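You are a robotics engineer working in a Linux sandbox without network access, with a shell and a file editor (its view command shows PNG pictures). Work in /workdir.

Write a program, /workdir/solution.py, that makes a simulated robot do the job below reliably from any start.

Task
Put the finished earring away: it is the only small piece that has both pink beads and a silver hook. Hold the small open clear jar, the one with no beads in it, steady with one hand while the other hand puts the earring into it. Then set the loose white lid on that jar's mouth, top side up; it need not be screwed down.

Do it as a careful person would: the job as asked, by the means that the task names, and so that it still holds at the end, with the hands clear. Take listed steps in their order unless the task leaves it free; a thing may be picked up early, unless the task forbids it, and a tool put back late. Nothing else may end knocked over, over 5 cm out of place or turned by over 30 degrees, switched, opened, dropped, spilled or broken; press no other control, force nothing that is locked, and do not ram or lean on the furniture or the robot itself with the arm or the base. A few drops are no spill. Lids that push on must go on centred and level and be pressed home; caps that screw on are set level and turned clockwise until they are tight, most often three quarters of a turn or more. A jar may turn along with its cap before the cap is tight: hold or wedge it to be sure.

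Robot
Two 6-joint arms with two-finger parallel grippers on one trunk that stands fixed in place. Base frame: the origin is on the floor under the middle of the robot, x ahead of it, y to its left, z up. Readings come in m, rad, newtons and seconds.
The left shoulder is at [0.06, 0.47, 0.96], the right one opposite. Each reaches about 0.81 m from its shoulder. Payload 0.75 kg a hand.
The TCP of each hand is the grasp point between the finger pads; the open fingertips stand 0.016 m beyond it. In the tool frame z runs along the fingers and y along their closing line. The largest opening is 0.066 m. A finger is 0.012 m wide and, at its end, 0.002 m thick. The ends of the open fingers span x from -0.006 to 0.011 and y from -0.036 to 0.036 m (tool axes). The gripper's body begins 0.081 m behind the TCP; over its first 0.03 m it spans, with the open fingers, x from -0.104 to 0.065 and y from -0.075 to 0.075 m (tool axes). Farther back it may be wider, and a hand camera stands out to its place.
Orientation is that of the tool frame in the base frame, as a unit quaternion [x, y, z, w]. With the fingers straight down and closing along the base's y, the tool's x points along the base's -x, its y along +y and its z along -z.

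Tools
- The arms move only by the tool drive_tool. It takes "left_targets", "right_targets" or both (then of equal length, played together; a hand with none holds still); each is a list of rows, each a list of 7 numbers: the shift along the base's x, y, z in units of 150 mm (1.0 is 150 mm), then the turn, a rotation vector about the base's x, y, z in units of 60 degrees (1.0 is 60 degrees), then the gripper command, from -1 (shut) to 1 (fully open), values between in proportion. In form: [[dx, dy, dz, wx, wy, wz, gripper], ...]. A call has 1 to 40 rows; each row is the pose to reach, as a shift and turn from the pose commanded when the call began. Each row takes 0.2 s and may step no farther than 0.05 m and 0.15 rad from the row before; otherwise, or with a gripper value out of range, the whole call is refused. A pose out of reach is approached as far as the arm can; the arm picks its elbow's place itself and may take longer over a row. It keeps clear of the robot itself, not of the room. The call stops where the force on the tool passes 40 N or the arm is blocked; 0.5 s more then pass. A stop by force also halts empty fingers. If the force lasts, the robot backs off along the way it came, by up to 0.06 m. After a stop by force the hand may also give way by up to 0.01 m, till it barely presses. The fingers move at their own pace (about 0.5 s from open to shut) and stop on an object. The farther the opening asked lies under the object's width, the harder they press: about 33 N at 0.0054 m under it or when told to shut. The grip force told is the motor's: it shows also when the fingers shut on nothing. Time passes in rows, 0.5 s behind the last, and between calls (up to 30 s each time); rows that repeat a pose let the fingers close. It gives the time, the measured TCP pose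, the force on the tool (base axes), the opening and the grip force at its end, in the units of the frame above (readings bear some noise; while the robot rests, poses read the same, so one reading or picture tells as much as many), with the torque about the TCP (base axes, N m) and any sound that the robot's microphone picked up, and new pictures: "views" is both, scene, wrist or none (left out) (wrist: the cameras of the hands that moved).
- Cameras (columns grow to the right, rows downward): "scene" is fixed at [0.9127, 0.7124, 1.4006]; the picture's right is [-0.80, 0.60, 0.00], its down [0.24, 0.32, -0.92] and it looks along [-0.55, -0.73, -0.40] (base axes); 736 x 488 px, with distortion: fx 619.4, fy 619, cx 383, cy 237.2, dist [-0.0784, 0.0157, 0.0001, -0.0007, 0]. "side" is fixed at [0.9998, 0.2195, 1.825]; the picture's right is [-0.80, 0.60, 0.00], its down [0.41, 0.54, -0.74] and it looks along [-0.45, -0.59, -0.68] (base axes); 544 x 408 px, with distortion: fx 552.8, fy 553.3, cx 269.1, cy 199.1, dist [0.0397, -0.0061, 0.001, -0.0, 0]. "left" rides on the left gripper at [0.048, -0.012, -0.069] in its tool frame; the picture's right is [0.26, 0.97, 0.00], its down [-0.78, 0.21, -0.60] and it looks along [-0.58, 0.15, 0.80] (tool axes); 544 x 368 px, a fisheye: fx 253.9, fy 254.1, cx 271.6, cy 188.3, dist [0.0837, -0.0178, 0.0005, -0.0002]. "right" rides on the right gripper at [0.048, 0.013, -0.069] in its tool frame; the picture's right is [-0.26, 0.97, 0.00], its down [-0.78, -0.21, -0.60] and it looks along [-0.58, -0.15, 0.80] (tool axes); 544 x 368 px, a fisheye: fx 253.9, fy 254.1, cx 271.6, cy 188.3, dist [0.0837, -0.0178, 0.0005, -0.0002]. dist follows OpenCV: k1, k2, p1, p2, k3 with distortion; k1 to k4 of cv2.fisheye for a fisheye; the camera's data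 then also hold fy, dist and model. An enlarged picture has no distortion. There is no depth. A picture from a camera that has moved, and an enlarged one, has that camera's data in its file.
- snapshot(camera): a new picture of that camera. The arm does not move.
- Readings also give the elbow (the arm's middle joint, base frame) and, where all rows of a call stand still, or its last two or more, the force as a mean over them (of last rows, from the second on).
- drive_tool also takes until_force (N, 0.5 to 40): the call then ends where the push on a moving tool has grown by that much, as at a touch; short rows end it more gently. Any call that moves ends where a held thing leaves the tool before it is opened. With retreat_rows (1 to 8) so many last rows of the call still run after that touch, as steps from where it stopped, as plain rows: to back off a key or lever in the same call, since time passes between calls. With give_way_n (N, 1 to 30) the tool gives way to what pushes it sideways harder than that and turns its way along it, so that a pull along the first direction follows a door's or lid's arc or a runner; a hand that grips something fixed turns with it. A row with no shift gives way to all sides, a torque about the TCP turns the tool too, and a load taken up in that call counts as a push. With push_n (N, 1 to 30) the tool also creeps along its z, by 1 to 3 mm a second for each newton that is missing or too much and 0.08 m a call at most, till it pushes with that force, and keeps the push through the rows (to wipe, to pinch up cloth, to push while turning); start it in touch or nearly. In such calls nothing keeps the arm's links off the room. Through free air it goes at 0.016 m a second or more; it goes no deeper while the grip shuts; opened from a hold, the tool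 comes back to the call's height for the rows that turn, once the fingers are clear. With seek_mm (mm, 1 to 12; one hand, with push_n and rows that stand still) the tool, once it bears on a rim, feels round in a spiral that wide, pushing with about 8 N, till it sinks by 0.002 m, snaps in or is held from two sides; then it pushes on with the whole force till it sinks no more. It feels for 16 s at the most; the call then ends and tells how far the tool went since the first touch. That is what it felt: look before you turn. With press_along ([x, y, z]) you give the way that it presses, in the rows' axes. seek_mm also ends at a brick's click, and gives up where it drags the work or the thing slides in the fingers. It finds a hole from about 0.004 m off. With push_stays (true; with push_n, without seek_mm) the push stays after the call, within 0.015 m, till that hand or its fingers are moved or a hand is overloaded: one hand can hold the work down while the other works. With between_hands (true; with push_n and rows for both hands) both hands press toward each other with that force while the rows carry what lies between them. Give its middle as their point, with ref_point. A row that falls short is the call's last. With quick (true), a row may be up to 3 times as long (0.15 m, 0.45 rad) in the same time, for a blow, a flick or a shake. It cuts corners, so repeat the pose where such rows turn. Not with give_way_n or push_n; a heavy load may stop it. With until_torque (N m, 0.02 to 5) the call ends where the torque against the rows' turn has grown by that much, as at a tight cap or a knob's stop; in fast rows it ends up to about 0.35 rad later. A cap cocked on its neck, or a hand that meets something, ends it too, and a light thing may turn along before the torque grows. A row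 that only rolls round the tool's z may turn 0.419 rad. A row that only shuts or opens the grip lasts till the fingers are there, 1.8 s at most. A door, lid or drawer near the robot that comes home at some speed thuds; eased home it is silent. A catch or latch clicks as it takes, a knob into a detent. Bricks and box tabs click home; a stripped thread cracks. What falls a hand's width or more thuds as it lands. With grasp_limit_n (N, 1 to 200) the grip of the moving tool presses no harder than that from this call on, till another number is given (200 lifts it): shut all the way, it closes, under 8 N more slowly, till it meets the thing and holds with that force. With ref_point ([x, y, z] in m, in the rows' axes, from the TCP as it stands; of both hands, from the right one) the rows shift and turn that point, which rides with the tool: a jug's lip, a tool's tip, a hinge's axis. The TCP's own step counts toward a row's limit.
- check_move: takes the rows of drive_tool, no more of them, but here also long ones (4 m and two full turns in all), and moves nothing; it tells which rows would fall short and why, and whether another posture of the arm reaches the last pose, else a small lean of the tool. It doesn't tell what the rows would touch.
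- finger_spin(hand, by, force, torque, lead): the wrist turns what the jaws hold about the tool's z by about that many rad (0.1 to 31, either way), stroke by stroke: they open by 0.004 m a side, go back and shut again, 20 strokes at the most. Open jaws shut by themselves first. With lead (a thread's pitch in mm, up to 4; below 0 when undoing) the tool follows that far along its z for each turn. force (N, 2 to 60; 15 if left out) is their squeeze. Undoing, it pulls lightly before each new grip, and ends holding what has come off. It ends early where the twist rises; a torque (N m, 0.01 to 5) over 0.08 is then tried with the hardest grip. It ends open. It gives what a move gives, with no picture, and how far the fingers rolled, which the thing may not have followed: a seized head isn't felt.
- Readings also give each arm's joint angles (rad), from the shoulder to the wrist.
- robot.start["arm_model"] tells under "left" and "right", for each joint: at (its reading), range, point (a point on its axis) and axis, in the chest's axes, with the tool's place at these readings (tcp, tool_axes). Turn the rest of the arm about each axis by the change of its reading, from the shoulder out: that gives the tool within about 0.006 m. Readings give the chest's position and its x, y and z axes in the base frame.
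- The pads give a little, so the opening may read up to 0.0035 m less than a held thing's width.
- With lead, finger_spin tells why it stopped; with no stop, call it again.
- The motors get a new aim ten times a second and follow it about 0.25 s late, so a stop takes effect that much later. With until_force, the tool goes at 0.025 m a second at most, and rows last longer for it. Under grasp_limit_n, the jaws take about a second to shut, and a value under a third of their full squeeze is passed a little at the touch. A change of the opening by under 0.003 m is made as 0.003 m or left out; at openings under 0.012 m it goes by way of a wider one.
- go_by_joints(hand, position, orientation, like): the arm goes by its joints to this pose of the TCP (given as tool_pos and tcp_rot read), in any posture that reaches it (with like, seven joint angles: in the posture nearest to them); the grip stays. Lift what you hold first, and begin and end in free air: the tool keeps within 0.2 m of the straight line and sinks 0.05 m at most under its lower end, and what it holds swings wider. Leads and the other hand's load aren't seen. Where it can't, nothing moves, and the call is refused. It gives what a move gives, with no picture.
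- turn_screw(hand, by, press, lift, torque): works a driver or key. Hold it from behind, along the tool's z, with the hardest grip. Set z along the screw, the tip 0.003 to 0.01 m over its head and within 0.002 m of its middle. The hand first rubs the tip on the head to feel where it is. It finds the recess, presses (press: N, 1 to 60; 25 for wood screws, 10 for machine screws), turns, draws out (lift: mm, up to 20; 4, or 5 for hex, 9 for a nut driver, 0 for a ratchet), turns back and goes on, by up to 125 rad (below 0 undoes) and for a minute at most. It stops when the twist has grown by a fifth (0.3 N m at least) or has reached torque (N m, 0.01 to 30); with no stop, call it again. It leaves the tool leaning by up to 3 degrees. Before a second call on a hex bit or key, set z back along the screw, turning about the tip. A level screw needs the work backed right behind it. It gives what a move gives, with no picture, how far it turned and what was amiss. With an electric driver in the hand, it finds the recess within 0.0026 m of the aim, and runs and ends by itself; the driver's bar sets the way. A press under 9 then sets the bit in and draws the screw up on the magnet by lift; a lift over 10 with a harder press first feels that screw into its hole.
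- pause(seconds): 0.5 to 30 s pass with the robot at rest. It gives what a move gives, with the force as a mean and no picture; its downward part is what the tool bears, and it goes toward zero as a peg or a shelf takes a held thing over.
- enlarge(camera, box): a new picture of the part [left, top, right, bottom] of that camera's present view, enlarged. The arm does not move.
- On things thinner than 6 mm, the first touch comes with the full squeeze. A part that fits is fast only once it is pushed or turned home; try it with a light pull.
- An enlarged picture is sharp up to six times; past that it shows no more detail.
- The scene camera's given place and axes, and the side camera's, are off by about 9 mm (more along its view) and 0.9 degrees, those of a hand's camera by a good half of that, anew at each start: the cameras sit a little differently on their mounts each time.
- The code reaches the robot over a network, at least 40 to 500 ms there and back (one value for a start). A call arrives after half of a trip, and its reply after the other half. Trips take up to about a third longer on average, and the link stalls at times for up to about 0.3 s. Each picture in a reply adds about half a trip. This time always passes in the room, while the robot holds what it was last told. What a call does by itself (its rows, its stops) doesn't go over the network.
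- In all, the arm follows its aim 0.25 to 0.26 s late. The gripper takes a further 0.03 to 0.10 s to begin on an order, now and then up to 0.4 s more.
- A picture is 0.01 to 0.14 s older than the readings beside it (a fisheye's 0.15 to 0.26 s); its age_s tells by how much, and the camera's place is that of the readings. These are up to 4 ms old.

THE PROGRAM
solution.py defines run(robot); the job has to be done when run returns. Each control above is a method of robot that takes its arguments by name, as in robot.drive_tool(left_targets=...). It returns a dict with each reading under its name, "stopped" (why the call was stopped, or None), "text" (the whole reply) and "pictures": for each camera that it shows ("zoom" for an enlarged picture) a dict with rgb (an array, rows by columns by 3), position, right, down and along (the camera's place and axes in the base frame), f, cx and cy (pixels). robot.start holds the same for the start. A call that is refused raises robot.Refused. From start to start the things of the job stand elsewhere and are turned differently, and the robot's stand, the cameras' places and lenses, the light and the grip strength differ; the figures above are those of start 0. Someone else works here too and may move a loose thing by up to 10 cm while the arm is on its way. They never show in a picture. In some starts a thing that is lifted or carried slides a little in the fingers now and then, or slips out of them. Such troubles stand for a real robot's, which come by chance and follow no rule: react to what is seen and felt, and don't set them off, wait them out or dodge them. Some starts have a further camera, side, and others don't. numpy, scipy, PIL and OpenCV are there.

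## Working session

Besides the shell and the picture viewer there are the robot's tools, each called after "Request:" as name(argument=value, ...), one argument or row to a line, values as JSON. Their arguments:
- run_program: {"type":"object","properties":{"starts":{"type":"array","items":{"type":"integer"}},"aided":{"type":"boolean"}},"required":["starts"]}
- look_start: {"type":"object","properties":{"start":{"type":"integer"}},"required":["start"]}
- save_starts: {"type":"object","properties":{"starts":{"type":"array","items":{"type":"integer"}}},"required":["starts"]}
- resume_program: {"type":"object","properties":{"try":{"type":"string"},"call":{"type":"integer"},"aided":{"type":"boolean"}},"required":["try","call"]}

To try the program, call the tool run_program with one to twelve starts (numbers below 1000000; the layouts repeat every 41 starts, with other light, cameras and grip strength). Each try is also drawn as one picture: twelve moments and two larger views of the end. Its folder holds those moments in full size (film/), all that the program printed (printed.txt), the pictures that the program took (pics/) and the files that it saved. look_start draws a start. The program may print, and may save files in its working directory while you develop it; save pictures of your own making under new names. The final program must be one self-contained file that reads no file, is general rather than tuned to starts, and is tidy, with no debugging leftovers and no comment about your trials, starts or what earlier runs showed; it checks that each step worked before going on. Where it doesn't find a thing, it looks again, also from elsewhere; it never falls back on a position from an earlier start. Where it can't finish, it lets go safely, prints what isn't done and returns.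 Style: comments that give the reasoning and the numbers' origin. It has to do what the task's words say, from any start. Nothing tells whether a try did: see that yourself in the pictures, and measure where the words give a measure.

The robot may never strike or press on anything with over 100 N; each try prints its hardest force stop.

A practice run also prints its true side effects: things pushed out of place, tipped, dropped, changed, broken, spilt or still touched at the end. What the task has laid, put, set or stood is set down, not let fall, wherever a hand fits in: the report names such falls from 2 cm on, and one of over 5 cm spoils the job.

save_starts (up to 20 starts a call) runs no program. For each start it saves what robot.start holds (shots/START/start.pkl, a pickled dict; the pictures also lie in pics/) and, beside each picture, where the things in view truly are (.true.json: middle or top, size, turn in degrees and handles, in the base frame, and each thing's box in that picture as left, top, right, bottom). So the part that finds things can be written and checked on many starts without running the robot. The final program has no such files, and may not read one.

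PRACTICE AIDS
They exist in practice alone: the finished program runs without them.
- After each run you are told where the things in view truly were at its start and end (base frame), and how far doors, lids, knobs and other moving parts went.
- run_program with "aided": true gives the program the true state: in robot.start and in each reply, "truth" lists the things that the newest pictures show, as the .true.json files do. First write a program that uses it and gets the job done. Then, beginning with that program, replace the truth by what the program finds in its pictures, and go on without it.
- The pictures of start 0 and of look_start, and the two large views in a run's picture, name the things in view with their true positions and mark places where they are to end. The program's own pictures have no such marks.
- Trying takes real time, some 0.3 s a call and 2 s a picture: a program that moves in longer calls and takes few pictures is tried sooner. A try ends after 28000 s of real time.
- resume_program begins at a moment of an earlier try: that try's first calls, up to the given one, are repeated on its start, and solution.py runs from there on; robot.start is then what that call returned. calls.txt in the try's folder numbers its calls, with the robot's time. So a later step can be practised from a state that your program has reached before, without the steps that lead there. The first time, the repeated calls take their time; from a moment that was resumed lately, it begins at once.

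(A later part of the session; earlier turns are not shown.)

```bash
cd /workdir && cat dev/see.py
```

```text
from collections import namedtuple
from contextlib import suppress
from itertools import product

import cv2
import numpy as np
from scipy import ndimage
from scipy.optimize import least_squares
from scipy.spatial.transform import Rotation

MM = 0.001
UP = np.array([0.0, 0.0, 1.0])
TIP = 0.016
BENCH = 0.76
NECK = 12.4 * MM


def unit(v):
    return v / np.linalg.norm(v, axis=-1, keepdims=True)


def turn(rotvec):
    return Rotation.from_rotvec(rotvec).as_matrix()


def rotvec(matrix):
    return Rotation.from_matrix(matrix).as_rotvec()


def heading(angle):
    return np.stack([np.cos(angle), np.sin(angle), np.zeros_like(angle)], -1)


class View:
    def __init__(self, picture, position=None, axes=None):
        self.picture = picture
        self.rgb = picture["rgb"].astype(np.float32)
        self.grey = self.rgb.mean(2)
        self.position = np.array(picture["position"]) if position is None else position
        self.axes = picture_axes(picture) if axes is None else axes
        self.f = np.array([picture["f"], picture.get("fy", picture["f"])])
        self.centre = np.array([picture["cx"], picture["cy"]])
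        self.fisheye = picture.get("model") == "fisheye"
        self.dist = picture.get("dist", [0.0] * 4)

    def project(self, points):
        p = (points - self.position) @ self.axes
        k = self.dist
        if self.fisheye:
            r = np.hypot(p[..., 0], p[..., 1]) + 1e-12
            t = np.arctan2(r, p[..., 2])
            t2 = t * t
            scale = t * (1 + t2 * (k[0] + t2 * (k[1] + t2 * (k[2] + t2 * k[3])))) / r
        else:
            z = np.maximum(p[..., 2], 1e-6)
            r2 = np.minimum((p[..., 0] ** 2 + p[..., 1] ** 2) / z ** 2, 2.0)
            scale = (1 + r2 * (k[0] + r2 * k[1])) / z
        return self.centre + self.f * p[..., :2] * scale[..., None]

    def sample(self, image, pixels):
        uv = np.clip(pixels, -9, 9999).astype(np.float32)
        return cv2.remap(image, uv[..., 0], uv[..., 1], cv2.INTER_LINEAR, borderValue=(np.nan,) * 3)


def picture_axes(picture):
    axes = np.stack([picture["right"], picture["down"], picture["along"]], 1)
    return Rotation.from_matrix(axes).as_matrix()


# ---- fingers
def finger_edges(width):
    edges = []
    for side in (1, -1):
        y = side * width / 2
        along = np.linspace(0.2, 0.8, 6)[:, None]
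        front, back = np.array([8.5 * MM, y, TIP]), np.array([-1.1 * MM, y, TIP])
        edges.append((front + (back - front) * along, [0, side, 0]))
        depth = np.linspace(4, 45, 20)[:, None] * MM
        edges.append((back + depth * [-0.355, side * 0.096, -1], [1, side, 0]))
        depth = np.linspace(4, 34, 16)[:, None] * MM
        edges.append((front + [0, side * 2.2 * MM, 0] + depth * [0.207, side * 0.415, -1], [-1, -side, 0]))
    return edges


def outward_normals(view, points, inner_points):
    pixels = view.project(points)
    normals = unit(np.gradient(pixels, axis=0)[:, ::-1] * [1, -1])
    return pixels, normals * np.sign(((pixels - view.project(inner_points)) * normals).sum())


def find_edges(view, image, pixels, normals, reach, sign=1):
    steps = np.linspace(-1, 1, max(17, int(8 * reach) | 1)) * reach
    values = view.sample(image, pixels[:, None] + steps[None, :, None] * normals[:, None])
    rise = np.gradient(values, steps, axis=1)
    seen = np.isfinite(rise).all(1)
    rise = np.nan_to_num(sign * rise if sign else np.abs(rise))
    best = rise.argmax(1)
    top = rise.max(1)
    regions = np.cumsum(rise < 0.6 * top[:, None], 1)
    weights = np.clip(rise - 0.6 * top[:, None], 0, None) * (regions == regions[np.arange(len(best)), best][:, None])
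    offsets = (weights * steps).sum(1) / (weights.sum(1) + 1e-9)
    inside = (best > 0) & (best < len(steps) - 1)
    return pixels + offsets[:, None] * normals, np.where(seen, top * inside, np.nan)


def calibrate_mount(picture, position, axes, width):
    view = View(picture)
    image = cv2.GaussianBlur(view.grey, (0, 0), 0.6)
    edges = finger_edges(width)
    points = np.vstack([p for p, _ in edges])

    def place(x):
        view.position, view.axes = position + x[:3], turn(x[3:]) @ axes

    x = np.zeros(6)
    for reach in (40, 25, 12, 5, 4):
        place(x)
        pixels, normals = map(np.vstack, zip(*[outward_normals(view, p, p + MM * np.array(i)) for p, i in edges]))
        found, strength = find_edges(view, image, pixels, normals, reach)
        good = strength > 6

        def misfit(x):
            place(x)
            gaps = ((view.project(points) - found) * normals).sum(1)[good]
            return np.r_[gaps, x[:3] / 0.02, x[3:] / (0.01 if reach < 10 else 0.002)]
        x = least_squares(misfit, x, loss="cauchy", f_scale=reach / 10, x_scale=0.01).x
    agree = (np.abs(misfit(x)[:-6]) < 0.5).sum() / len(points)
    return view.position, view.axes, agree


class Plan:
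    """top view"""
    def __init__(self, view, centre, half, step, axes=np.eye(3)):
        self.step, self.n = step, int(half / step)
        ticks = np.arange(-self.n, self.n + 1) * step
        x, y = np.meshgrid(ticks, ticks)
        self.points = centre + np.stack([x, y, 0 * x], -1) @ axes.T
        self.view, self.pixels = view, view.project(self.points)

    def of(self, image):
        return self.view.sample(image, self.pixels)


Edge = namedtuple("Edge", "radius height rounding sign half")
Round = namedtuple("Round", "name height edges")
JAR = Round("jar", 45.6 * MM, [Edge(21.2 * MM, -1.15 * MM, 1.15 * MM, -1, 0), Edge(19.5 * MM, 0, 0, 1, 0)])
SHADED_JAR = Round("jar", JAR.height, [edge._replace(sign=0) for edge in JAR.edges])
JAR_AND_RIM = Round("jar", JAR.height, SHADED_JAR.edges + [Edge(17.65 * MM, NECK, 0, 1, 1), Edge(18.35 * MM, NECK, 0, -1, 1)])
LID = Round("lid", 12 * MM, [Edge(21.3 * MM, -1 * MM, 0.8 * MM, -1, 0)])
SHADED_LID = Round("lid", 12 * MM, [Edge(21.3 * MM, -1 * MM, 0.9 * MM, 0, -1), Edge(21.4 * MM, -0.2 * MM, 0, 0, 1), Edge(22.2 * MM, -12 * MM, 0, 0, 1)])
ANGLES = np.arange(90) * 2 * np.pi / 90


def spokes(axis):
    first = unit(np.cross([0, 1, 0], axis))
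    return np.cos(ANGLES)[:, None] * first + np.sin(ANGLES)[:, None] * np.cross(axis, first)


def cylinder(top, axis, radius, length):
    rim = top + radius * spokes(axis)
    return np.vstack([rim, rim - length * axis])


def log_image(view, hidden=()):
    """Log brightness, with NaN on the black fingers and behind the convex bodies in `hidden`."""
    size = max(3, int(view.f[0] / 60) | 1)
    dark = (view.grey < 0.45 * np.percentile(view.grey, 80)).astype(np.uint8)
    dark = cv2.dilate(cv2.morphologyEx(dark, cv2.MORPH_OPEN, np.ones((size, size))), np.ones((size + 2, size + 2)))
    dark = sum((silhouette(view, body) for body in hidden), dark)
    smooth = cv2.GaussianBlur(view.grey, (0, 0), max(0.6, view.f[0] / 600))
    return np.where(dark == 0, np.log(smooth + 5), np.nan).astype(np.float32)


def round_candidates(view, image, thing, around, half, wide):
    """(score, centre, axis) of the circles that match the thing's edges, the best first."""
    step, tilts, scales = (MM, [0], 1.07 ** np.arange(-2, 3)) if wide else (0.6 * MM, [-0.1, 0, 0.1], 1.06 ** np.arange(-5, 6))
    ticks = np.arange(-int(0.033 / step), int(0.033 / step) + 1) * step
    offsets = ticks + 1j * ticks[:, None]
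    kernels = []
    for scale in scales:
        bands = [np.exp(-0.5 * ((abs(offsets) - scale * (edge.radius + edge.rounding)) / (0.8 * MM)) ** 2) for edge in thing.edges]
        kernels.append(np.mean([edge.sign * band / band.sum() for edge, band in zip(thing.edges, bands)], 0) * np.exp(1j * np.angle(offsets)))
    found = []
    for tilt in product(tilts, tilts, [0]):
        plan = Plan(view, around, half, step, turn(tilt))
        gy, gx = map(np.nan_to_num, np.gradient(cv2.GaussianBlur(plan.of(image), (0, 0), 0.7)))
        slope = np.hypot(gx, gy)
        field = slope / (slope + 0.012 * step / MM) * np.exp(1j * np.arctan2(gy, gx))
        scores = [sum(cv2.filter2D(np.float32(part(field)), -1, np.float32(part(kernel))) for part in (np.real, np.imag)) for kernel in kernels]
        score, which = np.max(scores, 0), np.argmax(scores, 0)
        for peak in zip(*np.nonzero((score == ndimage.maximum_filter(score, int(0.012 / step))) & (score > 0.04))):
            found.append((score[peak], view.position + (plan.points[peak] - view.position) / scales[which[peak]], turn(tilt) @ UP))
    return sorted(found, key=lambda candidate: -candidate[0])


Fit = namedtuple("Fit", "centre axis quality seen debug")


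def fit_round(view, image, thing, centre, axis=UP, tilt_doubt=0.05, pinned=np.zeros(3), search=2.5 * MM):
    rays = spokes(axis)
    frame = np.array([rays[0], np.cross(axis, rays[0])])
    near = np.where(rays @ unit(view.position - centre) > 0.2, 1, -1)
    used = np.concatenate([near * edge.half >= 0 for edge in thing.edges])

    def circles(x):
        tilt = turn(x[3:] @ frame)
        return [x[:3] + (edge.radius * rays + edge.height * axis) @ tilt.T for edge in thing.edges]

    x = np.r_[centre, 0, 0]
    for reach in np.geomspace(search, 0.8 * MM, 4):
        parts = []
        for points, edge in zip(circles(x), thing.edges):
            pixels, outward = outward_normals(view, points, points.mean(0))
            across = unit(np.cross(np.gradient(points, axis=0), points - view.position))
            scale = np.abs(((view.project(points + 0.1 * MM * across) - pixels) * outward).sum(1)) / (0.1 * MM)
            shift = outward * (edge.rounding * scale)[:, None]
            found, rise = find_edges(view, image, pixels + shift, outward, max(1.5, reach * scale.mean()), edge.sign)
            parts.append((found - shift, outward, rise * scale * MM, scale))
        found, normals, strength, scales = (np.concatenate(part)[used] for part in zip(*parts))
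        seen, strength = np.isfinite(strength), np.nan_to_num(strength)
        weight = np.clip(strength / max(np.percentile(strength, 75), 0.02), 0, 1)
        start = x

        def gaps(x):
            return ((view.project(np.vstack(circles(x))[used]) - found) * normals).sum(1) / scales

        def misfit(x):
            held = (x[:3] - centre) @ pinned / (0.5 * MM), np.cross(x[3:] @ frame, axis) @ pinned / 0.02
            return np.r_[weight * np.arcsinh(gaps(x) / (reach / 5)) / 2, x[3:] / tilt_doubt, (x[:3] - start[:3]) / 0.02, held]
        x = least_squares(misfit, x, x_scale=0.01, loss="soft_l1", f_scale=0.5, max_nfev=12).x
    agree = (np.abs(gaps(x)) < max(0.3 * MM, 0.5 / scales.mean())) * np.clip(strength / 0.03, 0, 1)
    return Fit(x[:3], turn(x[3:] @ frame) @ axis, agree.sum() / max(seen.sum(), 0.6 * len(seen)), seen.mean(), (found, agree, view.project(np.vstack(circles(x))[used])))


def best_fit(view, image, thing, starts, **options):
    return max((fit_round(view, image, thing, *start, **options) for start in starts), key=lambda fit: fit.quality)


def is_flat(view, image, fit):
    """True where nothing stands out within the circle: a lid's top, unlike a dish, a ring or the lid's hollow side."""
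    values = view.sample(image, view.project(fit.centre + np.arange(2, 19, 2)[:, None, None] * MM * spokes(fit.axis)))
    return np.mean(np.abs(np.diff(values, axis=0)) > 0.032) < 0.1


# ---- earring
BEAD = 3.0 * MM
PIVOT = 7.9 * MM
HOOK = np.array([[0, 0], [3.8, 0], [9.0, 2.7], [10.2, 7.0], [12.5, 9.9], [15.5, 10.3], [18.5, 8.0], [20.2, 3.5], [21.7, 0.0], [29.4, -6.6]]) * 0.96 * MM


def pinkness(view):
    """How much red and blue both exceed green, against the bench's own white."""
    white = np.median(view.rgb[view.grey > np.percentile(view.grey, 60)], 0)
    rgb = cv2.GaussianBlur(view.rgb / white, (0, 0), 0.8) + 0.1
    return np.log(np.minimum(rgb[..., 0], rgb[..., 2]) / rgb[..., 1]).astype(np.float32)


def pink_spots(view, around, half):
    """(centre, axis angle, area, strength) of the bead-sized pink spots on the level of `around`."""
    plan = Plan(view, around, half, MM if half > 0.07 else 0.25 * MM)
    pink = np.nan_to_num(plan.of(pinkness(view)))
    labels, _ = ndimage.label(pink > 0.03)
    spots = []
    for number, box in enumerate(ndimage.find_objects(labels), 1):
        values = np.where(labels[box] == number, pink[box], 0)
        inside = values > 0.45 * values.max()
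        area = inside.sum() * plan.step ** 2
        if 15 * MM ** 2 < area < 150 * MM ** 2 and values.max() > 0.045:
            points = plan.points[box][inside]
            long_axis = np.linalg.eigh(np.cov(points[:, :2].T))[1][:, 1]
            spots.append((points.mean(0), np.arctan2(long_axis[1], long_axis[0]), area, values.max()))
    return spots


def silhouette(view, body):
    """A mask of the picture for the points' convex hull."""
    hull = cv2.convexHull(np.clip(view.project(body), -5000, 5000).astype(np.int32))
    return cv2.fillConvexPoly(np.zeros(view.grey.shape, np.float32), hull, 1)


def pink_amount(view, body):
    """Area times pinkness, as for the spots, within the outline of a convex body."""
    pink = pinkness(view) * silhouette(view, body)
    return pink[pink > 0.04].sum() * (np.linalg.norm(body.mean(0) - view.position) / view.f[0]) ** 2


def hook_points(hinge, side, count=50):
    """The wire in the beads' frame (x from the beads toward the hinge)."""
    length = np.r_[0, np.cumsum(np.linalg.norm(np.diff(HOOK, axis=0), axis=1))]
    along = np.linspace(2 * MM, length[-1], count)
    wire = (np.interp(along, length, HOOK[:, 0]) + 1j * np.interp(along, length, HOOK[:, 1])) * np.exp(1j * hinge) + PIVOT
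    return wire if side > 0 else wire.conj()


def fit_hook(view, centre, angle, hidden=()):
    plan = Plan(view, centre - 2 * MM * UP, 0.045, 0.2 * MM)
    grey = cv2.GaussianBlur(np.log(np.nan_to_num(plan.of(view.grey)) + 5).astype(np.float32), (0, 0), 1.0)
    disc = cv2.getStructuringElement(cv2.MORPH_ELLIPSE, (11, 11))
    ridge = np.maximum(cv2.morphologyEx(grey, cv2.MORPH_BLACKHAT, disc), cv2.morphologyEx(grey, cv2.MORPH_TOPHAT, disc))
    ridge = np.clip((ridge - 2 * np.median(ridge)) / 0.1, 0, 1)
    ridge *= np.isfinite(plan.of(log_image(view, hidden)))
    ridge = cv2.GaussianBlur(cv2.dilate(ridge, np.ones((5, 5))), (0, 0), 2.0)

    def value(points):
        rows, columns = (np.clip(np.rint(v / plan.step).astype(int) + plan.n, 0, 2 * plan.n) for v in (points.imag, points.real))
        return ridge[rows, columns]

    hinges = np.radians(np.arange(-130, 131, 2.0))[:, None]
    ticks = np.linspace(-1.4, 1.4, 5) * MM
    shifts = (ticks + 1j * ticks[:, None]).reshape(-1, 1, 1)
    fits = []
    for end in (angle, angle + np.pi):
        for side in (1, -1):
            for scale in (0.93, 1.0, 1.07):
                wires = ((scale * hook_points(hinges, side) + shifts) * np.exp(1j * end)).reshape(-1, 50)
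                cover = value(wires).mean(1)
                fits.append((cover.max(), end, side, wires[cover.argmax()]))
    cover, end, side, wire = max(fits, key=lambda fit: fit[0])
    grid = np.arange(-40, 41) * MM
    grid = (grid + 1j * grid[:, None]).ravel()
    from_wire = np.abs(grid[:, None] - wire).min(1)
    from_beads = np.abs(grid[:, None] - np.linspace(-9, 8, 9) * MM * np.exp(1j * end)).min(1) - 2 * MM
    stray = value(grid[np.abs(np.minimum(from_wire, from_beads) - 5.5 * MM) < 2.5 * MM]).mean()
    return cover, stray, end, side
```

```bash
cd /workdir && cat dev/arm.py
```

```text
from see import *

DEG = np.pi / 180
SLACK = np.array([3.5, 21, 7, 3, 5, 3]) * 0.001
LIMITS = np.array([[-3.05, 0.153, 0.25, -3.05, 0.2, -3.05], [3.05, 3.19, 2.91, 3.05, 2.2, 3.05]])


WIDTHS = {"earring": (3 * MM, 8 * MM), "jar": (36 * MM, 49 * MM), "lid": (40 * MM, 49 * MM)}
EXTRA = {}


def note(*a):
    with open('notes.txt', 'a') as f:
        print(*[np.round(x * 1000, 1) if isinstance(x, np.ndarray) else round(float(x), 3) if isinstance(x, (float, np.floating)) else x for x in a], file=f)


class Trouble(Exception):
    pass


class Unreachable(Trouble):
    pass


class NotFound(Trouble):
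    pass


def about(axis, angle):
    c, s = np.cos(angle), np.sin(angle)
    i, j = (axis + 1) % 3, (axis + 2) % 3
    matrix = np.eye(3)
    matrix[i, i], matrix[i, j], matrix[j, i], matrix[j, j] = c, -s, s, c
    return matrix


def bearing(v):
    return np.arctan2(v[1], v[0])


def apart(a, b):
    return np.hypot(*(a - b)[:2])


def stance(facing, lean=0.0, sway=0.0):
    """Tool axes with the camera's side (+x) toward the azimuth `facing`; the hand leans to that side by `lean`."""
    return about(2, facing) @ about(0, sway) @ about(1, lean) @ np.diag([1.0, -1.0, -1.0])


def finger_points(width, depths):
    return np.array([(x, side * (width / 2 + 2.2 * MM + 0.415 * min(depth, 0.06)), TIP - depth) for depth in depths for side in (1, -1)
                     for x in (-1.1 * MM - 0.42 * min(depth, 0.06), 8.5 * MM + 0.207 * depth)])


def hand_points(width):
    """Points on the hand's outline, in the tool frame; the first 36 are the fingers'."""
    points = []
    points += [(x, y, depth) for x in (-0.025, 0.04) for y in np.linspace(-0.075, 0.075, 7) for depth in (0.088, 0.115)]
    points += [(x, y, depth) for y in (-0.022, 0, 0.022) for x, depth in (
        (0.048, 0.08), (0.065, 0.09), (0.065, 0.12), (-0.055, 0.095), (-0.075, 0.104), (-0.093, 0.113), (-0.104, 0.133))]
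    points += [(0.04 * np.cos(a), 0.04 * np.sin(a), depth) for a in np.arange(6) * np.pi / 3 for depth in (0.15, 0.19, 0.23)]
    return np.vstack([finger_points(width, np.linspace(0, 0.088, 9)), np.array(points) * [1, 1, -1] + [0, 0, TIP]])


def clearance(points, posts):
    """Least distance from upright cylinders (middle of the top, radius) and from the robot's platform."""
    gaps = [np.hypot(np.maximum(0, points[:, 0] - 0.16), np.maximum(0, points[:, 2] - 0.87)).min()]
    for top, radius in posts:
        aside = np.linalg.norm(points[:, :2] - top[:2], axis=1) - radius
        gaps.append(np.hypot(np.maximum(0, aside), np.maximum(0, points[:, 2] - top[2])).min())
    return min(gaps)


def shortfall(value, wanted, least):
    """A cost: 0 from the wanted value up, 1 at the least one, infinite below."""
    return np.inf if value < least else (max(0, wanted - value) / (wanted - least)) ** 2


class Arm:
    def __init__(self, robot, side):
        self.robot, self.side = robot, side
        model = robot.start["arm_model"][side]
        shoulder, elbow, wrist = (np.array(model["point"][k]) for k in (1, 3, 5))
        self.shoulder = shoulder + robot.start["chest position"]
        self.outward = np.sign(shoulder[1])
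        self.upper, self.fore, self.hand = map(np.linalg.norm, (elbow - shoulder, wrist - elbow, model["tcp"] - wrist))
        self.read(robot.start)
        self.aim = self.position, self.axes
        self.lag = np.array([-SLACK, SLACK])
        self.opening, self.load, self.grasp, self.origins = self.width, None, None, {}
        self.lens = robot.start["pictures"][side]
        self.mount = calibrate_mount(self.lens, self.axes.T @ (self.lens["position"] - self.position), self.axes.T @ picture_axes(self.lens), self.width)

    def read(self, reply):
        self.reply = reply
        self.position = np.array(reply[self.side + "_tool_pos"])
        self.axes = Rotation.from_quat(reply[self.side + "_tcp_rot"]).as_matrix()
        self.width = reply[self.side + "_gripper_width"]
        self.q = self.joints(self.position, self.axes)

    def at(self, point):
        return self.position + self.axes @ point

    def joints(self, position, axes):
        wrist = position - self.hand * axes[:, 2] - self.shoulder
        span = np.linalg.norm(wrist)
        swing, rise = bearing(wrist), np.arcsin(wrist[2] / span)
        upper, fore = (np.arccos(np.clip((a * a + span * span - b * b) / (2 * a * span), -1, 1))
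                       for a, b in ((self.upper, self.fore), (self.fore, self.upper)))
        m = (about(2, swing) @ about(1, np.pi / 2 - rise + fore)).T @ axes
        return np.array([swing, rise + upper, upper + fore, bearing(m[:, 2]), np.arccos(np.clip(m[2, 2], -1, 1)), np.arctan2(m[2, 1], -m[2, 0])])

    def pose(self, q):
        upper, fore = (about(2, q[0]) @ about(1, np.pi / 2 - rise) for rise in (q[1], q[1] - q[2]))
        axes = fore @ about(2, q[3]) @ about(1, q[4]) @ about(2, q[5])
        return self.shoulder + self.upper * upper[:, 2] + self.fore * fore[:, 2] + self.hand * axes[:, 2], axes

    def margin(self, position, axes, rise=0.0):
        """How far the joints stay from their limits on the way up by `rise`."""
        q = np.array([self.joints(position + h * UP, axes) for h in np.linspace(0, rise, 3 if rise else 1)])
        if np.ptp(q, axis=0).max() > 1.2:
            return -1.0
        return min((q - LIMITS[0]).min(), (LIMITS[1] - q).min())

    def strain(self, position, axes, rise=0.0, wanted=0.2):
        """A cost of the pose: for joints near their limits, and for a nearly straight elbow."""
        return shortfall(self.margin(position, axes, rise), wanted, 0.03) + 3 * shortfall(self.joints(position, axes)[2], 0.95, 0.3)

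    def twist(self, position, axes):
        return np.abs(self.joints(position, axes)[[3, 5]]).sum()

    def drive(self, poses, **options):
        path = [self.aim]
        for position, axes in poses:
            shift, twist = position - path[-1][0], rotvec(axes @ path[-1][1].T)
            count = int(max(np.linalg.norm(shift) / 0.045, np.linalg.norm(twist) / 0.14)) + 1
            path += [(position - k / count * shift, turn(-k / count * twist) @ axes) for k in range(count - 1, -1, -1)]
        grip = float(np.clip(self.opening / 0.033 - 1, -1, 1))
        for first in range(1, len(path), 40):
            part = path[first:first + 40]
            rows = [[*map(float, (p - self.aim[0]) / 0.15), *map(float, rotvec(a @ self.aim[1].T) / (60 * DEG)), grip] for p, a in part]
            self.read(self.robot.drive_tool(**{self.side + "_targets": rows}, **options))
            self.aim = part[-1]
            short = [key for key in self.reply if "out of reach" in key]
            if self.reply["stopped"] or short:
                self.aim = self.pose(self.q + self.lag.mean(0))
                raise Trouble(f"the {self.side} hand was stopped: {self.reply['stopped'] or short[0]}")

    def follow(self, path, free=True):
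        """path: joint positions."""
        start, before = self.q, self.q
        if (path[-1] < LIMITS[0] - 0.1).any() or (path[-1] > LIMITS[1]).any() or path[-1][2] < 0.1:
            raise Trouble(f"the {self.side} hand cannot reach {path[-1]}")
        way = np.zeros(6)
        aims = []
        for q in path:
            moving = np.abs(q - before) > 0.0008
            way = np.where(moving, np.sign(q - before), way)
            before = np.where(moving, q, before)
            aims.append(q + self.lag.mean(0) + way * (self.lag[1] - self.lag[0]) / 2)
        aims += [aims[-1]] * 2 + ([path[-1] + self.lag.mean(0)] if free else [])
        self.drive([self.pose(q) for q in aims])
        if free:
            far = min(1.0, np.abs(path[-1] - start)[:3].max() / 0.1)
            miss = np.clip((0.6 + 0.4 * far) * (path[-1] - self.q), -0.03, 0.03) * np.abs(way)
            lag = self.lag + miss * np.where([way < 0, way > 0], 1, far)
            band = np.clip(lag[1] - lag[0], 1.4 * SLACK, 2.8 * SLACK)
            self.lag = np.clip(np.where(way > 0, [lag[1] - band, lag[1]], [lag[0], lag[0] + band]), -0.08, 0.08)

    def line(self, position, axes=None, step=0.02, free=True):
        axes = self.axes if axes is None else axes
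        shift, twist = position - self.position, rotvec(axes @ self.axes.T)
        count = int(max(np.linalg.norm(shift) / step, np.linalg.norm(twist) / 0.1)) + 1
        parts = np.r_[np.arange(1, count), count - 0.3, count] / count
        self.follow([self.joints(self.position + s * shift, turn(s * twist) @ self.axes) for s in parts], free)

    def swing(self, position, axes):
        """By the joints, and for most of the way as high as the higher end."""
        goal = self.joints(position, axes)
        count = int(np.abs((goal - self.q) / [0.05, 0.06, 0.08, 0.12, 0.12, 0.12]).max()) + 1
        path = []
        for s in np.r_[np.arange(1, count), count - 0.3, count] / count:
            q = self.q + s * (goal - self.q)
            p, a = self.pose(q)
            high = max(self.position[2], position[2])
            dip = max(0, np.interp(s, [0, 0.3, 0.7, 1], [self.position[2], high, high, position[2]]) - p[2])
            q[:3] = self.joints(p + dip * UP, a)[:3]
            path.append(q)
        self.follow(path)

    def nudge(self, point, target, within=1.1 * MM):
        """Short moves with the shoulder still, whose friction is the largest: the hand leans a little instead."""
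        for _ in range(5):
            hinge = heading(self.q[0] + np.pi / 2)
            first, second = (self.joints(target - a @ point, a) for a in (self.axes, turn(0.02 * hinge) @ self.axes))
            self.follow([first + (second - first) * np.clip((self.q - first)[1] / (second - first)[1], -3, 3)])
            note(' nudge', about(2, -self.q[0]) @ (self.at(point) - target))
            if np.linalg.norm((self.at(point) - target) * [0.6, 0.6, 1]) < within:
                break

    def sweep(self, point, distance):
        """A slow move to the side by the first joint alone, which keeps the height exactly."""
        angle = distance / apart(self.at(point), self.shoulder)
        self.follow([self.q + [part * angle, 0, 0, 0, 0, 0] for part in np.linspace(0.2, 1, 5)])

    def place(self, point, target, axes, within=1.2 * MM, tries=3, step=0.015):
        """Brings a point of the tool to the target."""
        for _ in range(tries):
            self.line(target - axes @ point, axes, step)
            if np.linalg.norm(self.at(point) - target) < within:
                break

    def touch_down(self, point, target, axes, stride=4 * MM):
        """Lowers the point, plumb over the target, until it is held up or has got there. True if it is held up."""
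        height = self.at(point)[2]
        while height > target[2]:
            height -= stride
            before = self.at(point)[2]
            self.line(np.r_[target[:2], height] - axes @ point, axes, stride, free=False)
            if before - self.at(point)[2] < 0.3 * stride and self.at(point)[2] - height > 3 * MM:
                self.rest(2 * MM)
                return True
        self.rest()
        return False

    def rest(self, lift=0.0):
        self.drive([self.pose(self.joints(self.position + lift * UP, self.axes) + self.lag.mean(0))] * 2)

    def grip(self, opening, force=None):
        self.opening = opening
        self.drive([self.aim] * 4, **({"grasp_limit_n": force} if force else {}))

    def take(self, name, force, *grasp):
        self.grip(0, force)
        least, most = WIDTHS[name]
        note(' take', name, self.width)
        if not least < self.width < most:
            self.grip(min(0.066, most + 0.012))
            raise Trouble(f"the {name} is not in the fingers")
        self.load, self.grasp = name, grasp
        if self.position[2] < BENCH + 0.075:
            self.origins[name] = self.position, self.axes

    def release(self, opening):
        self.load = None
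        self.grip(opening)

    def vantage(self, target, axes, point, height):
        """Where the tool has its point that high over the target, and the target in the part of the picture that the fingers leave free."""
        eye, ray = self.mount[0] * [1, 0, 1], axes @ [-0.13, 0, 1]
        return target + ray * (height + (axes @ (eye - point))[2]) / ray[2] - axes @ eye

    def view(self, picture=None):
        picture = picture or self.robot.snapshot(camera=self.side)["pictures"][self.side]
        return View(picture, self.at(self.mount[0]), self.axes @ self.mount[1])

    def close_view(self, point, radius):
        """An enlarged picture round a point."""
        wide = self.view(self.lens)
        size = np.array(wide.rgb.shape[1::-1])
        half = np.clip(radius / np.linalg.norm(point - wide.position) * wide.f[0], 40, 150)
        middle = np.clip(wide.project(point), half, size - half)
        box = [int(v) for v in np.r_[middle - half, middle + half]]
        return self.view(self.robot.enlarge(camera=self.side, box=box)["pictures"]["zoom"])
```

```bash
cd /workdir && sed -n 1,340p dev/job.py
```

```text
from arm import *

MOUTH = 17 * MM
TIPS = np.array([3.7 * MM, 0, TIP])
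PADS = TIPS - [0, 0, 7 * MM]
CARRY = BENCH + 0.105
SEARCH = BENCH + 0.16
MEETING = np.array([0.34, 0, BENCH + 0.14])
SHARED = 0.68
TILT = 14 * DEG
SEAT = 18.5 * MM
LOOKS = (0, 0), (60, 30), (-60, 30)


def level(v):
    return unit(v * [1, 1, 0])


def on_level(view, point, height):
    return view.position + (point - view.position) * (height - view.position[2]) / (point - view.position)[2]


def plumb(fit, point):
    """The middle of an upright round thing, as a hand with this point has to go to it."""
    return point + turn(np.cross(fit.axis, UP)) @ (fit.centre - point)


def find_rounds(view, thing, around):
    """(likeness, fit) of the best matches in a wide picture."""
    image = log_image(view)
    fits = [(score, fit_round(view, image, thing, *start)) for score, *start in round_candidates(view, image, thing, around, 0.3, True)[:7]]
    return [(score * fit.quality, fit) for score, fit in fits if abs(fit.centre[2] - around[2]) < 0.045]


def close_fit(view, thing, around, hidden=()):
    """The best match in a close picture, if there is a good one."""
    image = log_image(view, hidden)
    starts = [start for _, *start in round_candidates(view, image, thing, around, 0.08, False)]
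    fits = [fit_round(view, image, thing, *start) for start in starts[:4]]
    if thing is JAR and all(fit.quality < 0.8 for fit in fits):
        fits += [fit_round(view, image, JAR_AND_RIM, *start) for start in starts[:10]]
    note('   qualities', [round(float(f.quality), 2) for f in fits])
    fits = [fit for fit in fits if abs(fit.centre[2] - around[2]) < 0.03
            and (fit.quality > 0.52 if thing is JAR else fit.quality > 0.6 and is_flat(view, image, fit))]
    return max(fits, key=lambda fit: fit.quality, default=None)


def sightings(view):
    """For each thing, (likeness, place) of what looks like it in a wide picture."""
    middle = on_level(view, view.position + view.axes @ [0, -0.3, 1], BENCH)
    jars, lids = ([(likeness, on_level(view, fit.centre, BENCH + thing.height)) for likeness, fit in
                   find_rounds(view, thing, middle + thing.height * UP)] for thing in (JAR, LID))
    spots = pink_spots(view, middle + BEAD * UP, 0.3)
    return {
        "jar": [(v, p) for v, p in jars if v > 0.09 and not any(w > 0.5 and apart(p, q) < 0.04 for w, q in lids)],
        "lid": [(v, p) for v, p in lids if v > 0.25 and not any(w > 0.2 and apart(p, q) < 0.04 for w, q in jars)],
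        "earring": [(np.exp(-abs(np.log(area * strength / 5.3e-6))) / sum(apart(centre, s[0]) < 0.1 for s in spots), centre)
                    for centre, _, area, strength in spots if area * strength > 2e-6]}


def cheapest(options):
    return min(options, key=lambda option: option[0])


def best(options):
    cost, *choice = cheapest(options)
    if not np.isfinite(cost):
        raise Unreachable("no pose in reach")
    return choice


def deepest(axes, pivot):
    """Where, from the middle of the jar's rim, the fingertips get lowest with the opened fingers clear of the neck."""
    fingers = (finger_points(0.011, np.arange(0, 0.04, 0.002)) - TIPS) @ axes.T
    way = level(axes[:, 2] + 0.01 * axes[:, 0])
    for depth in np.arange(14, -8, -1) * MM:
        options = []
        for shift in np.arange(-8, 9) * MM:
            points = fingers + shift * way - depth * UP
            inward = MOUTH - np.hypot(points[:, 0], points[:, 1])
            gap = np.where(points[:, 2] < 0, inward, np.hypot(np.maximum(inward, 0), points[:, 2])).min()
            if gap > 2.5 * MM and apart(pivot, -shift * way) < 9 * MM:
                options.append((-gap, shift * way - depth * UP))
        if options:
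            return best(options)[0]
    return 8 * MM * UP - pivot * [1, 1, 0]


class Job:
    def __init__(self, robot):
        self.arms = [Arm(robot, "left"), Arm(robot, "right")]
        self.hints = {name: [] for name in WIDTHS}
        self.place = {}
        self.lifter = None
        self.empty_pink = None
        self.troubles = Trouble, robot.Refused
        for arm in self.arms:
            self.observe(arm.view(arm.lens))

    def nearest(self, point):
        """The arm to look or work there: the nearer one, but a free one if it can."""
        return min(self.arms, key=lambda arm: (arm.load == "jar", bool(arm.load) or apart(arm.shoulder, point) > 0.72, apart(arm.shoulder, point)))

    def other(self, arm):
        return self.arms[arm is self.arms[0]]

    def holding(self, name):
        return next((arm for arm in self.arms if arm.load == name), None)

    def posts(self, *names):
        return [(self.place[n] + (NECK * UP if n == "jar" else 0), 23 * MM) for n in names if n in self.place and not self.holding(n)]

    def hand_gap(self, arm, points):
        """The distance of points from the other hand."""
        other = self.other(arm)
        return np.linalg.norm(points[:, None] - other.position - hand_points(0.046) @ other.axes.T, axis=2).min()

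    # ---- getting about
    def rise(self, arm, height=CARRY):
        tips = arm.at(TIPS)
        if arm.load != "jar" and "jar" in self.place and apart(tips, self.place["jar"]) < 0.05:
            height = max(height, self.place["jar"][2] + 0.06)
        if tips[2] < height - 0.008:
            arm.line(arm.position + (height - tips[2]) * UP)

    def travel(self, arm, position, axes):
        self.rise(arm)
        arm.swing(position, axes)

    def park(self, arm):
        position = arm.shoulder + [0.27, -0.08 * arm.outward, 0.06]
        if np.linalg.norm(arm.position - position) > 0.05:
            self.travel(arm, position, stance(np.pi - 0.3 * arm.outward))

    def make_room(self, worker, point):
        """Takes the other hand out of the way. With a load it stays low, and over the bench."""
        arm = self.other(worker)
        spot = arm.at(TIPS)
        if not arm.load:
            self.park(arm)
        elif arm.load == "jar":
            if apart(spot, point) < 0.3:
                self.carry_jar(arm, MEETING + [0, 0.22 * arm.outward, 0])
        elif apart(spot, point) < 0.19:
            spot[1:] = point[1] + 0.2 * arm.outward, max(spot[2], CARRY)
            stances = [stance(bearing(arm.shoulder - spot), lean * DEG) for lean in range(0, 50, 5)]
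            axes, = best([(k / 4 + arm.strain(spot - a @ TIPS, a), a) for k, a in enumerate(stances)])
            self.travel(arm, spot - axes @ TIPS, axes)

    def look_from(self, arm, position, axes):
        if arm.load:
            self.set_down(arm)
        self.make_room(arm, position)
        arm.opening = 0.066
        if np.linalg.norm(position - arm.position) > 0.03 or np.linalg.norm(rotvec(axes @ arm.axes.T)) > 0.2 or arm.width < 0.06:
            self.travel(arm, position, axes)

    def hover(self, arm, point, aside=0, slant=0):
        """Puts the point into the part of the camera's picture that the fingers leave free."""
        options = []
        for lean, facing in product(range(0, 60, 5), range(-90, 120, 30)):
            axes = stance(bearing(arm.shoulder - point) + facing * DEG, lean * DEG)
            position = arm.vantage(point, axes, TIPS, SEARCH - point[2])
            options.append((abs(lean - slant) / 30 + abs(facing - aside) / 90 + arm.strain(position, axes), position, axes))
        self.look_from(arm, *best(options))

    # ---- looking
    def observe(self, view):
        seen = sightings(view)
        for name, found in seen.items():
            note(' observe', name, *[x for f in found[:4] for x in f])
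            self.hints[name] += [(likeness, p) for likeness, p in found if min(apart(arm.shoulder, p) for arm in self.arms) < 0.7]
        return seen

    def measure_round(self, arm, thing, guess, radius=0.055, hidden=()):
        fit = close_fit(arm.close_view(guess, radius), thing, guess, hidden)
        if not fit:
            raise Trouble(f"the {thing.name} is not where it was")
        note(' measure', arm.side, thing.name, fit.centre, fit.axis, fit.quality)
        self.place[thing.name] = fit.centre
        return fit

    def measure_earring(self, arm, guess, strict=False):
        view = arm.close_view(guess, 0.05)
        hidden = [cylinder(top, UP, radius + MM, top[2] - BENCH) for top, radius in self.posts("jar")] if strict else ()
        fits = []
        for centre, angle, _, _ in pink_spots(view, guess, 0.035):
            cover, stray, direction, side = fit_hook(view, centre, angle, hidden)
            note(' measure earring', centre, cover, stray, direction, side)
            fits.append((2.5 * stray * strict - cover, centre, direction, side))
        if not fits or cheapest(fits)[0] > (-0.62 if strict else -0.4):
            raise Trouble("the earring is not where it was")
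        self.place["earring"], direction, side = best(fits)
        return self.place["earring"], direction, side

    def spot(self, arm, name, guess):
        """The likeliest sighting within the 10 cm that a thing may be moved. The picture shows little on the arm's side of its aim, so a second look goes there."""
        for back in (0, 0.08):
            self.hover(arm, guess + back * level(arm.shoulder - guess))
            near = [(apart(p, guess) - 0.1 * likeness, p) for likeness, p in self.observe(arm.view())[name] if likeness > 0.13 and apart(p, guess) < 0.13]
            if near:
                return best(near)[0]
        return guess

    def confirm(self, name, guess):
        arm = self.nearest(guess)
        seen = self.spot(arm, name, guess)
        self.hover(arm, seen)
        if name == "earring":
            return self.measure_earring(arm, seen, strict=True)
        if name == "lid":
            return self.measure_round(arm, LID, seen)
        for look in LOOKS:
            self.hover(arm, seen, *look)
            fit = close_fit(arm.close_view(seen, 0.055), JAR, seen)
            if fit and fit.quality > 0.62 and abs(fit.centre[2] - BENCH - JAR.height - 4 * MM) < 0.018:
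                note(' measure', arm.side, 'jar', fit.centre, fit.axis, fit.quality)
                self.place["jar"] = fit.centre
                return fit
        raise Trouble("that is not the jar")

    def surveys(self):
        """Poses that show the arms' whole reach between them; those of a hand with a load come last."""
        poses = [(arm, -arm.outward * angle * DEG, lean * DEG) for lean, angle, arm in product((0, 20), (50, 10, -30, -65), self.arms[::-1])]
        return [(arm, arm.shoulder + 0.42 * heading(way) + 0.04 * UP, stance(way + np.pi, lean))
                for arm, way, lean in sorted(poses, key=lambda pose: bool(pose[0].load)) if arm.load != "jar"]

    def find(self, name):
        """Looks closely at the likeliest place; where that fails, surveys the bench from one pose after another."""
        if name in self.place:
            self.hints[name] = [(9, self.place.pop(name))]
        tried = []
        for survey in [None, *self.surveys()]:
            if survey:
                self.look_from(*survey)
                self.observe(survey[0].view())
            for _ in range(2):
                hints = [(-likeness, p) for likeness, p in self.hints[name] if all(apart(p, q) > 0.03 for q in tried)]
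                if hints:
                    tried += best(hints)
                    with suppress(Trouble):
                        return self.confirm(name, tried[-1])
        raise NotFound(f"the {name} was not found")

    # ---- the jar
    def plan_hold(self, arm, leans, depth):
        ring, other = self.place["jar"], self.other(arm)
        outline = hand_points(0.066)
        options = []
        for aside, lean in product(range(-80, 85, 10), leans):
            axes = stance(bearing(arm.shoulder - ring) + aside * DEG, lean * DEG)
            position = ring - depth * UP - axes @ PADS
            cost = ((lean - leans[0]) / 10) ** 2 + (aside / 60) ** 2 + arm.strain(position, axes, 0.08)
            cost += 2 * shortfall(clearance(position + outline @ axes.T, self.posts("lid")), 0.025, 0.005)
            if other.load == "jar":
                cost += 2 * shortfall(-level(axes[:, 2]) @ level(other.axes[:, 2]), 1, 0.9)
            elif arm is not self.lifter:
                cost += 2 * shortfall(axes[:, 2] @ level(other.shoulder - ring), 0.5, -0.3)
            options.append((cost, axes, (arm.side, aside, lean, round(float(cost), 2))))
        note('hold plan', cheapest(options)[2])
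        return best(options)[0]

    def grip_jar(self, arm, leans, depth):
        ring, axes = self.place["jar"], self.plan_hold(arm, leans, depth)
        back = -level(axes[:, 2])
        arm.opening = 0.066
        self.travel(arm, ring + 0.06 * UP + 0.03 * back - axes @ PADS, axes)
        for offset in (0.027 * UP + 0.025 * back, -depth * UP - 0.02 * axes[:, 2]):
            ring = plumb(self.measure_round(arm, JAR, ring), arm.at(PADS))
            arm.place(PADS, ring + offset, axes, 3 * MM)
        arm.place(PADS, ring - depth * UP, axes, 1.5 * MM)
        arm.take("jar", 8, arm.axes.T @ (ring - arm.position))

    def back_off(self, arm):
        arm.release(0.066)
        arm.line(arm.position - 0.06 * arm.axes[:, 2])
        self.rise(arm)

    def carry_jar(self, arm, ring):
        point, = arm.grasp
        if np.linalg.norm(arm.at(point) - ring) > 0.02:
            axes = about(2, bearing(ring - arm.shoulder) - 30 * DEG * arm.outward - bearing(arm.axes[:, 2])) @ arm.axes
            self.rise(arm, ring[2] - 0.02)
            arm.swing(ring - axes @ point, axes)
        self.place["jar"] = arm.at(point)

    def hand_over_jar(self, giver, grip):
        self.carry_jar(giver, MEETING)
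        self.grip_jar(self.other(giver), *grip)
        self.back_off(giver)

    def set_down(self, arm):
        """Takes the load back to where it was picked up, or beside that place if the jar now stands there."""
        name = arm.load
        origin, axes = arm.origins[name]
        outline = hand_points(0.066) @ axes.T
        spots = [origin + way * heading(angle) for way in (0, 0.02, 0.04, 0.06) for angle in ANGLES[::10]]
        position = min(spots, key=lambda spot: apart(spot, origin) - 3 * min(clearance(spot + outline, self.posts("jar")), 0.02))
        self.make_room(arm, position)
        self.travel(arm, position + 0.09 * UP, axes)
        arm.line(position + 0.015 * UP, axes)
        arm.touch_down(np.zeros(3), position - 0.015 * UP, axes)
        self.place[name] = arm.at(arm.grasp[0])
        arm.release(min(0.066, arm.width + 0.02))
        self.rise(arm)

    def free_spots(self, arm):
        """(cost, shift) of the places for the jar that both arms reach well, by how far and how littered they are."""
        jar, view = self.place["jar"], arm.view()
        plan = Plan(view, jar - JAR.height * UP, 0.24, 2 * MM)
        own = plan.of(silhouette(view, cylinder(jar + NECK * UP, UP, 0.027, 0.06))) > 0
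        rough = ~(np.hypot(*np.gradient(plan.of(log_image(view)))) < 0.035) & ~own
        litter = ndimage.uniform_filter(np.float32(rough), 30)
        others = [self.place[name] for name in ("lid", "earring") if name in self.place]
        between = [jar + part * (other - jar) for other in others for part in np.linspace(0, 1, 20)]
        return [(apart(spot, jar) + 2 * mess, (spot - jar) * [1, 1, 0]) for spot, mess in zip(plan.points[::4, ::4].reshape(-1, 3), litter[::4, ::4].ravel())
                if spot[0] > 0.3 and all(apart(spot, each.shoulder) < SHARED - 0.03 for each in self.arms)
                and any(apart(spot, point) < 0.035 for point in between) and all(apart(spot, other) > 0.075 for other in others)]

    def bring_jar(self):
        """Finds the jar, and moves it along the bench if one of the arms would have to stretch for it."""
        self.find("jar")
        arm = min(self.arms, key=lambda arm: apart(arm.shoulder, self.place["jar"]))
        if apart(self.other(arm).shoulder, self.place["jar"]) < SHARED:
            return
        self.hover(arm, self.place["jar"])
        self.measure_round(arm, JAR, self.place["jar"])
        spots = self.free_spots(arm)
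        if spots:
            shift, = best(spots)
            note('bring jar', shift, cheapest(spots)[0])
            self.grip_jar(arm, *BY_BODY)
            goal, axes = arm.position + shift, arm.axes
            arm.line(arm.position + 0.018 * UP)
            arm.line(goal + 0.018 * UP, axes, 0.01)
            arm.touch_down(np.zeros(3), goal - 0.015 * UP, axes)
            self.place["jar"] = arm.at(arm.grasp[0])
            self.back_off(arm)

    def return_jar(self):
```

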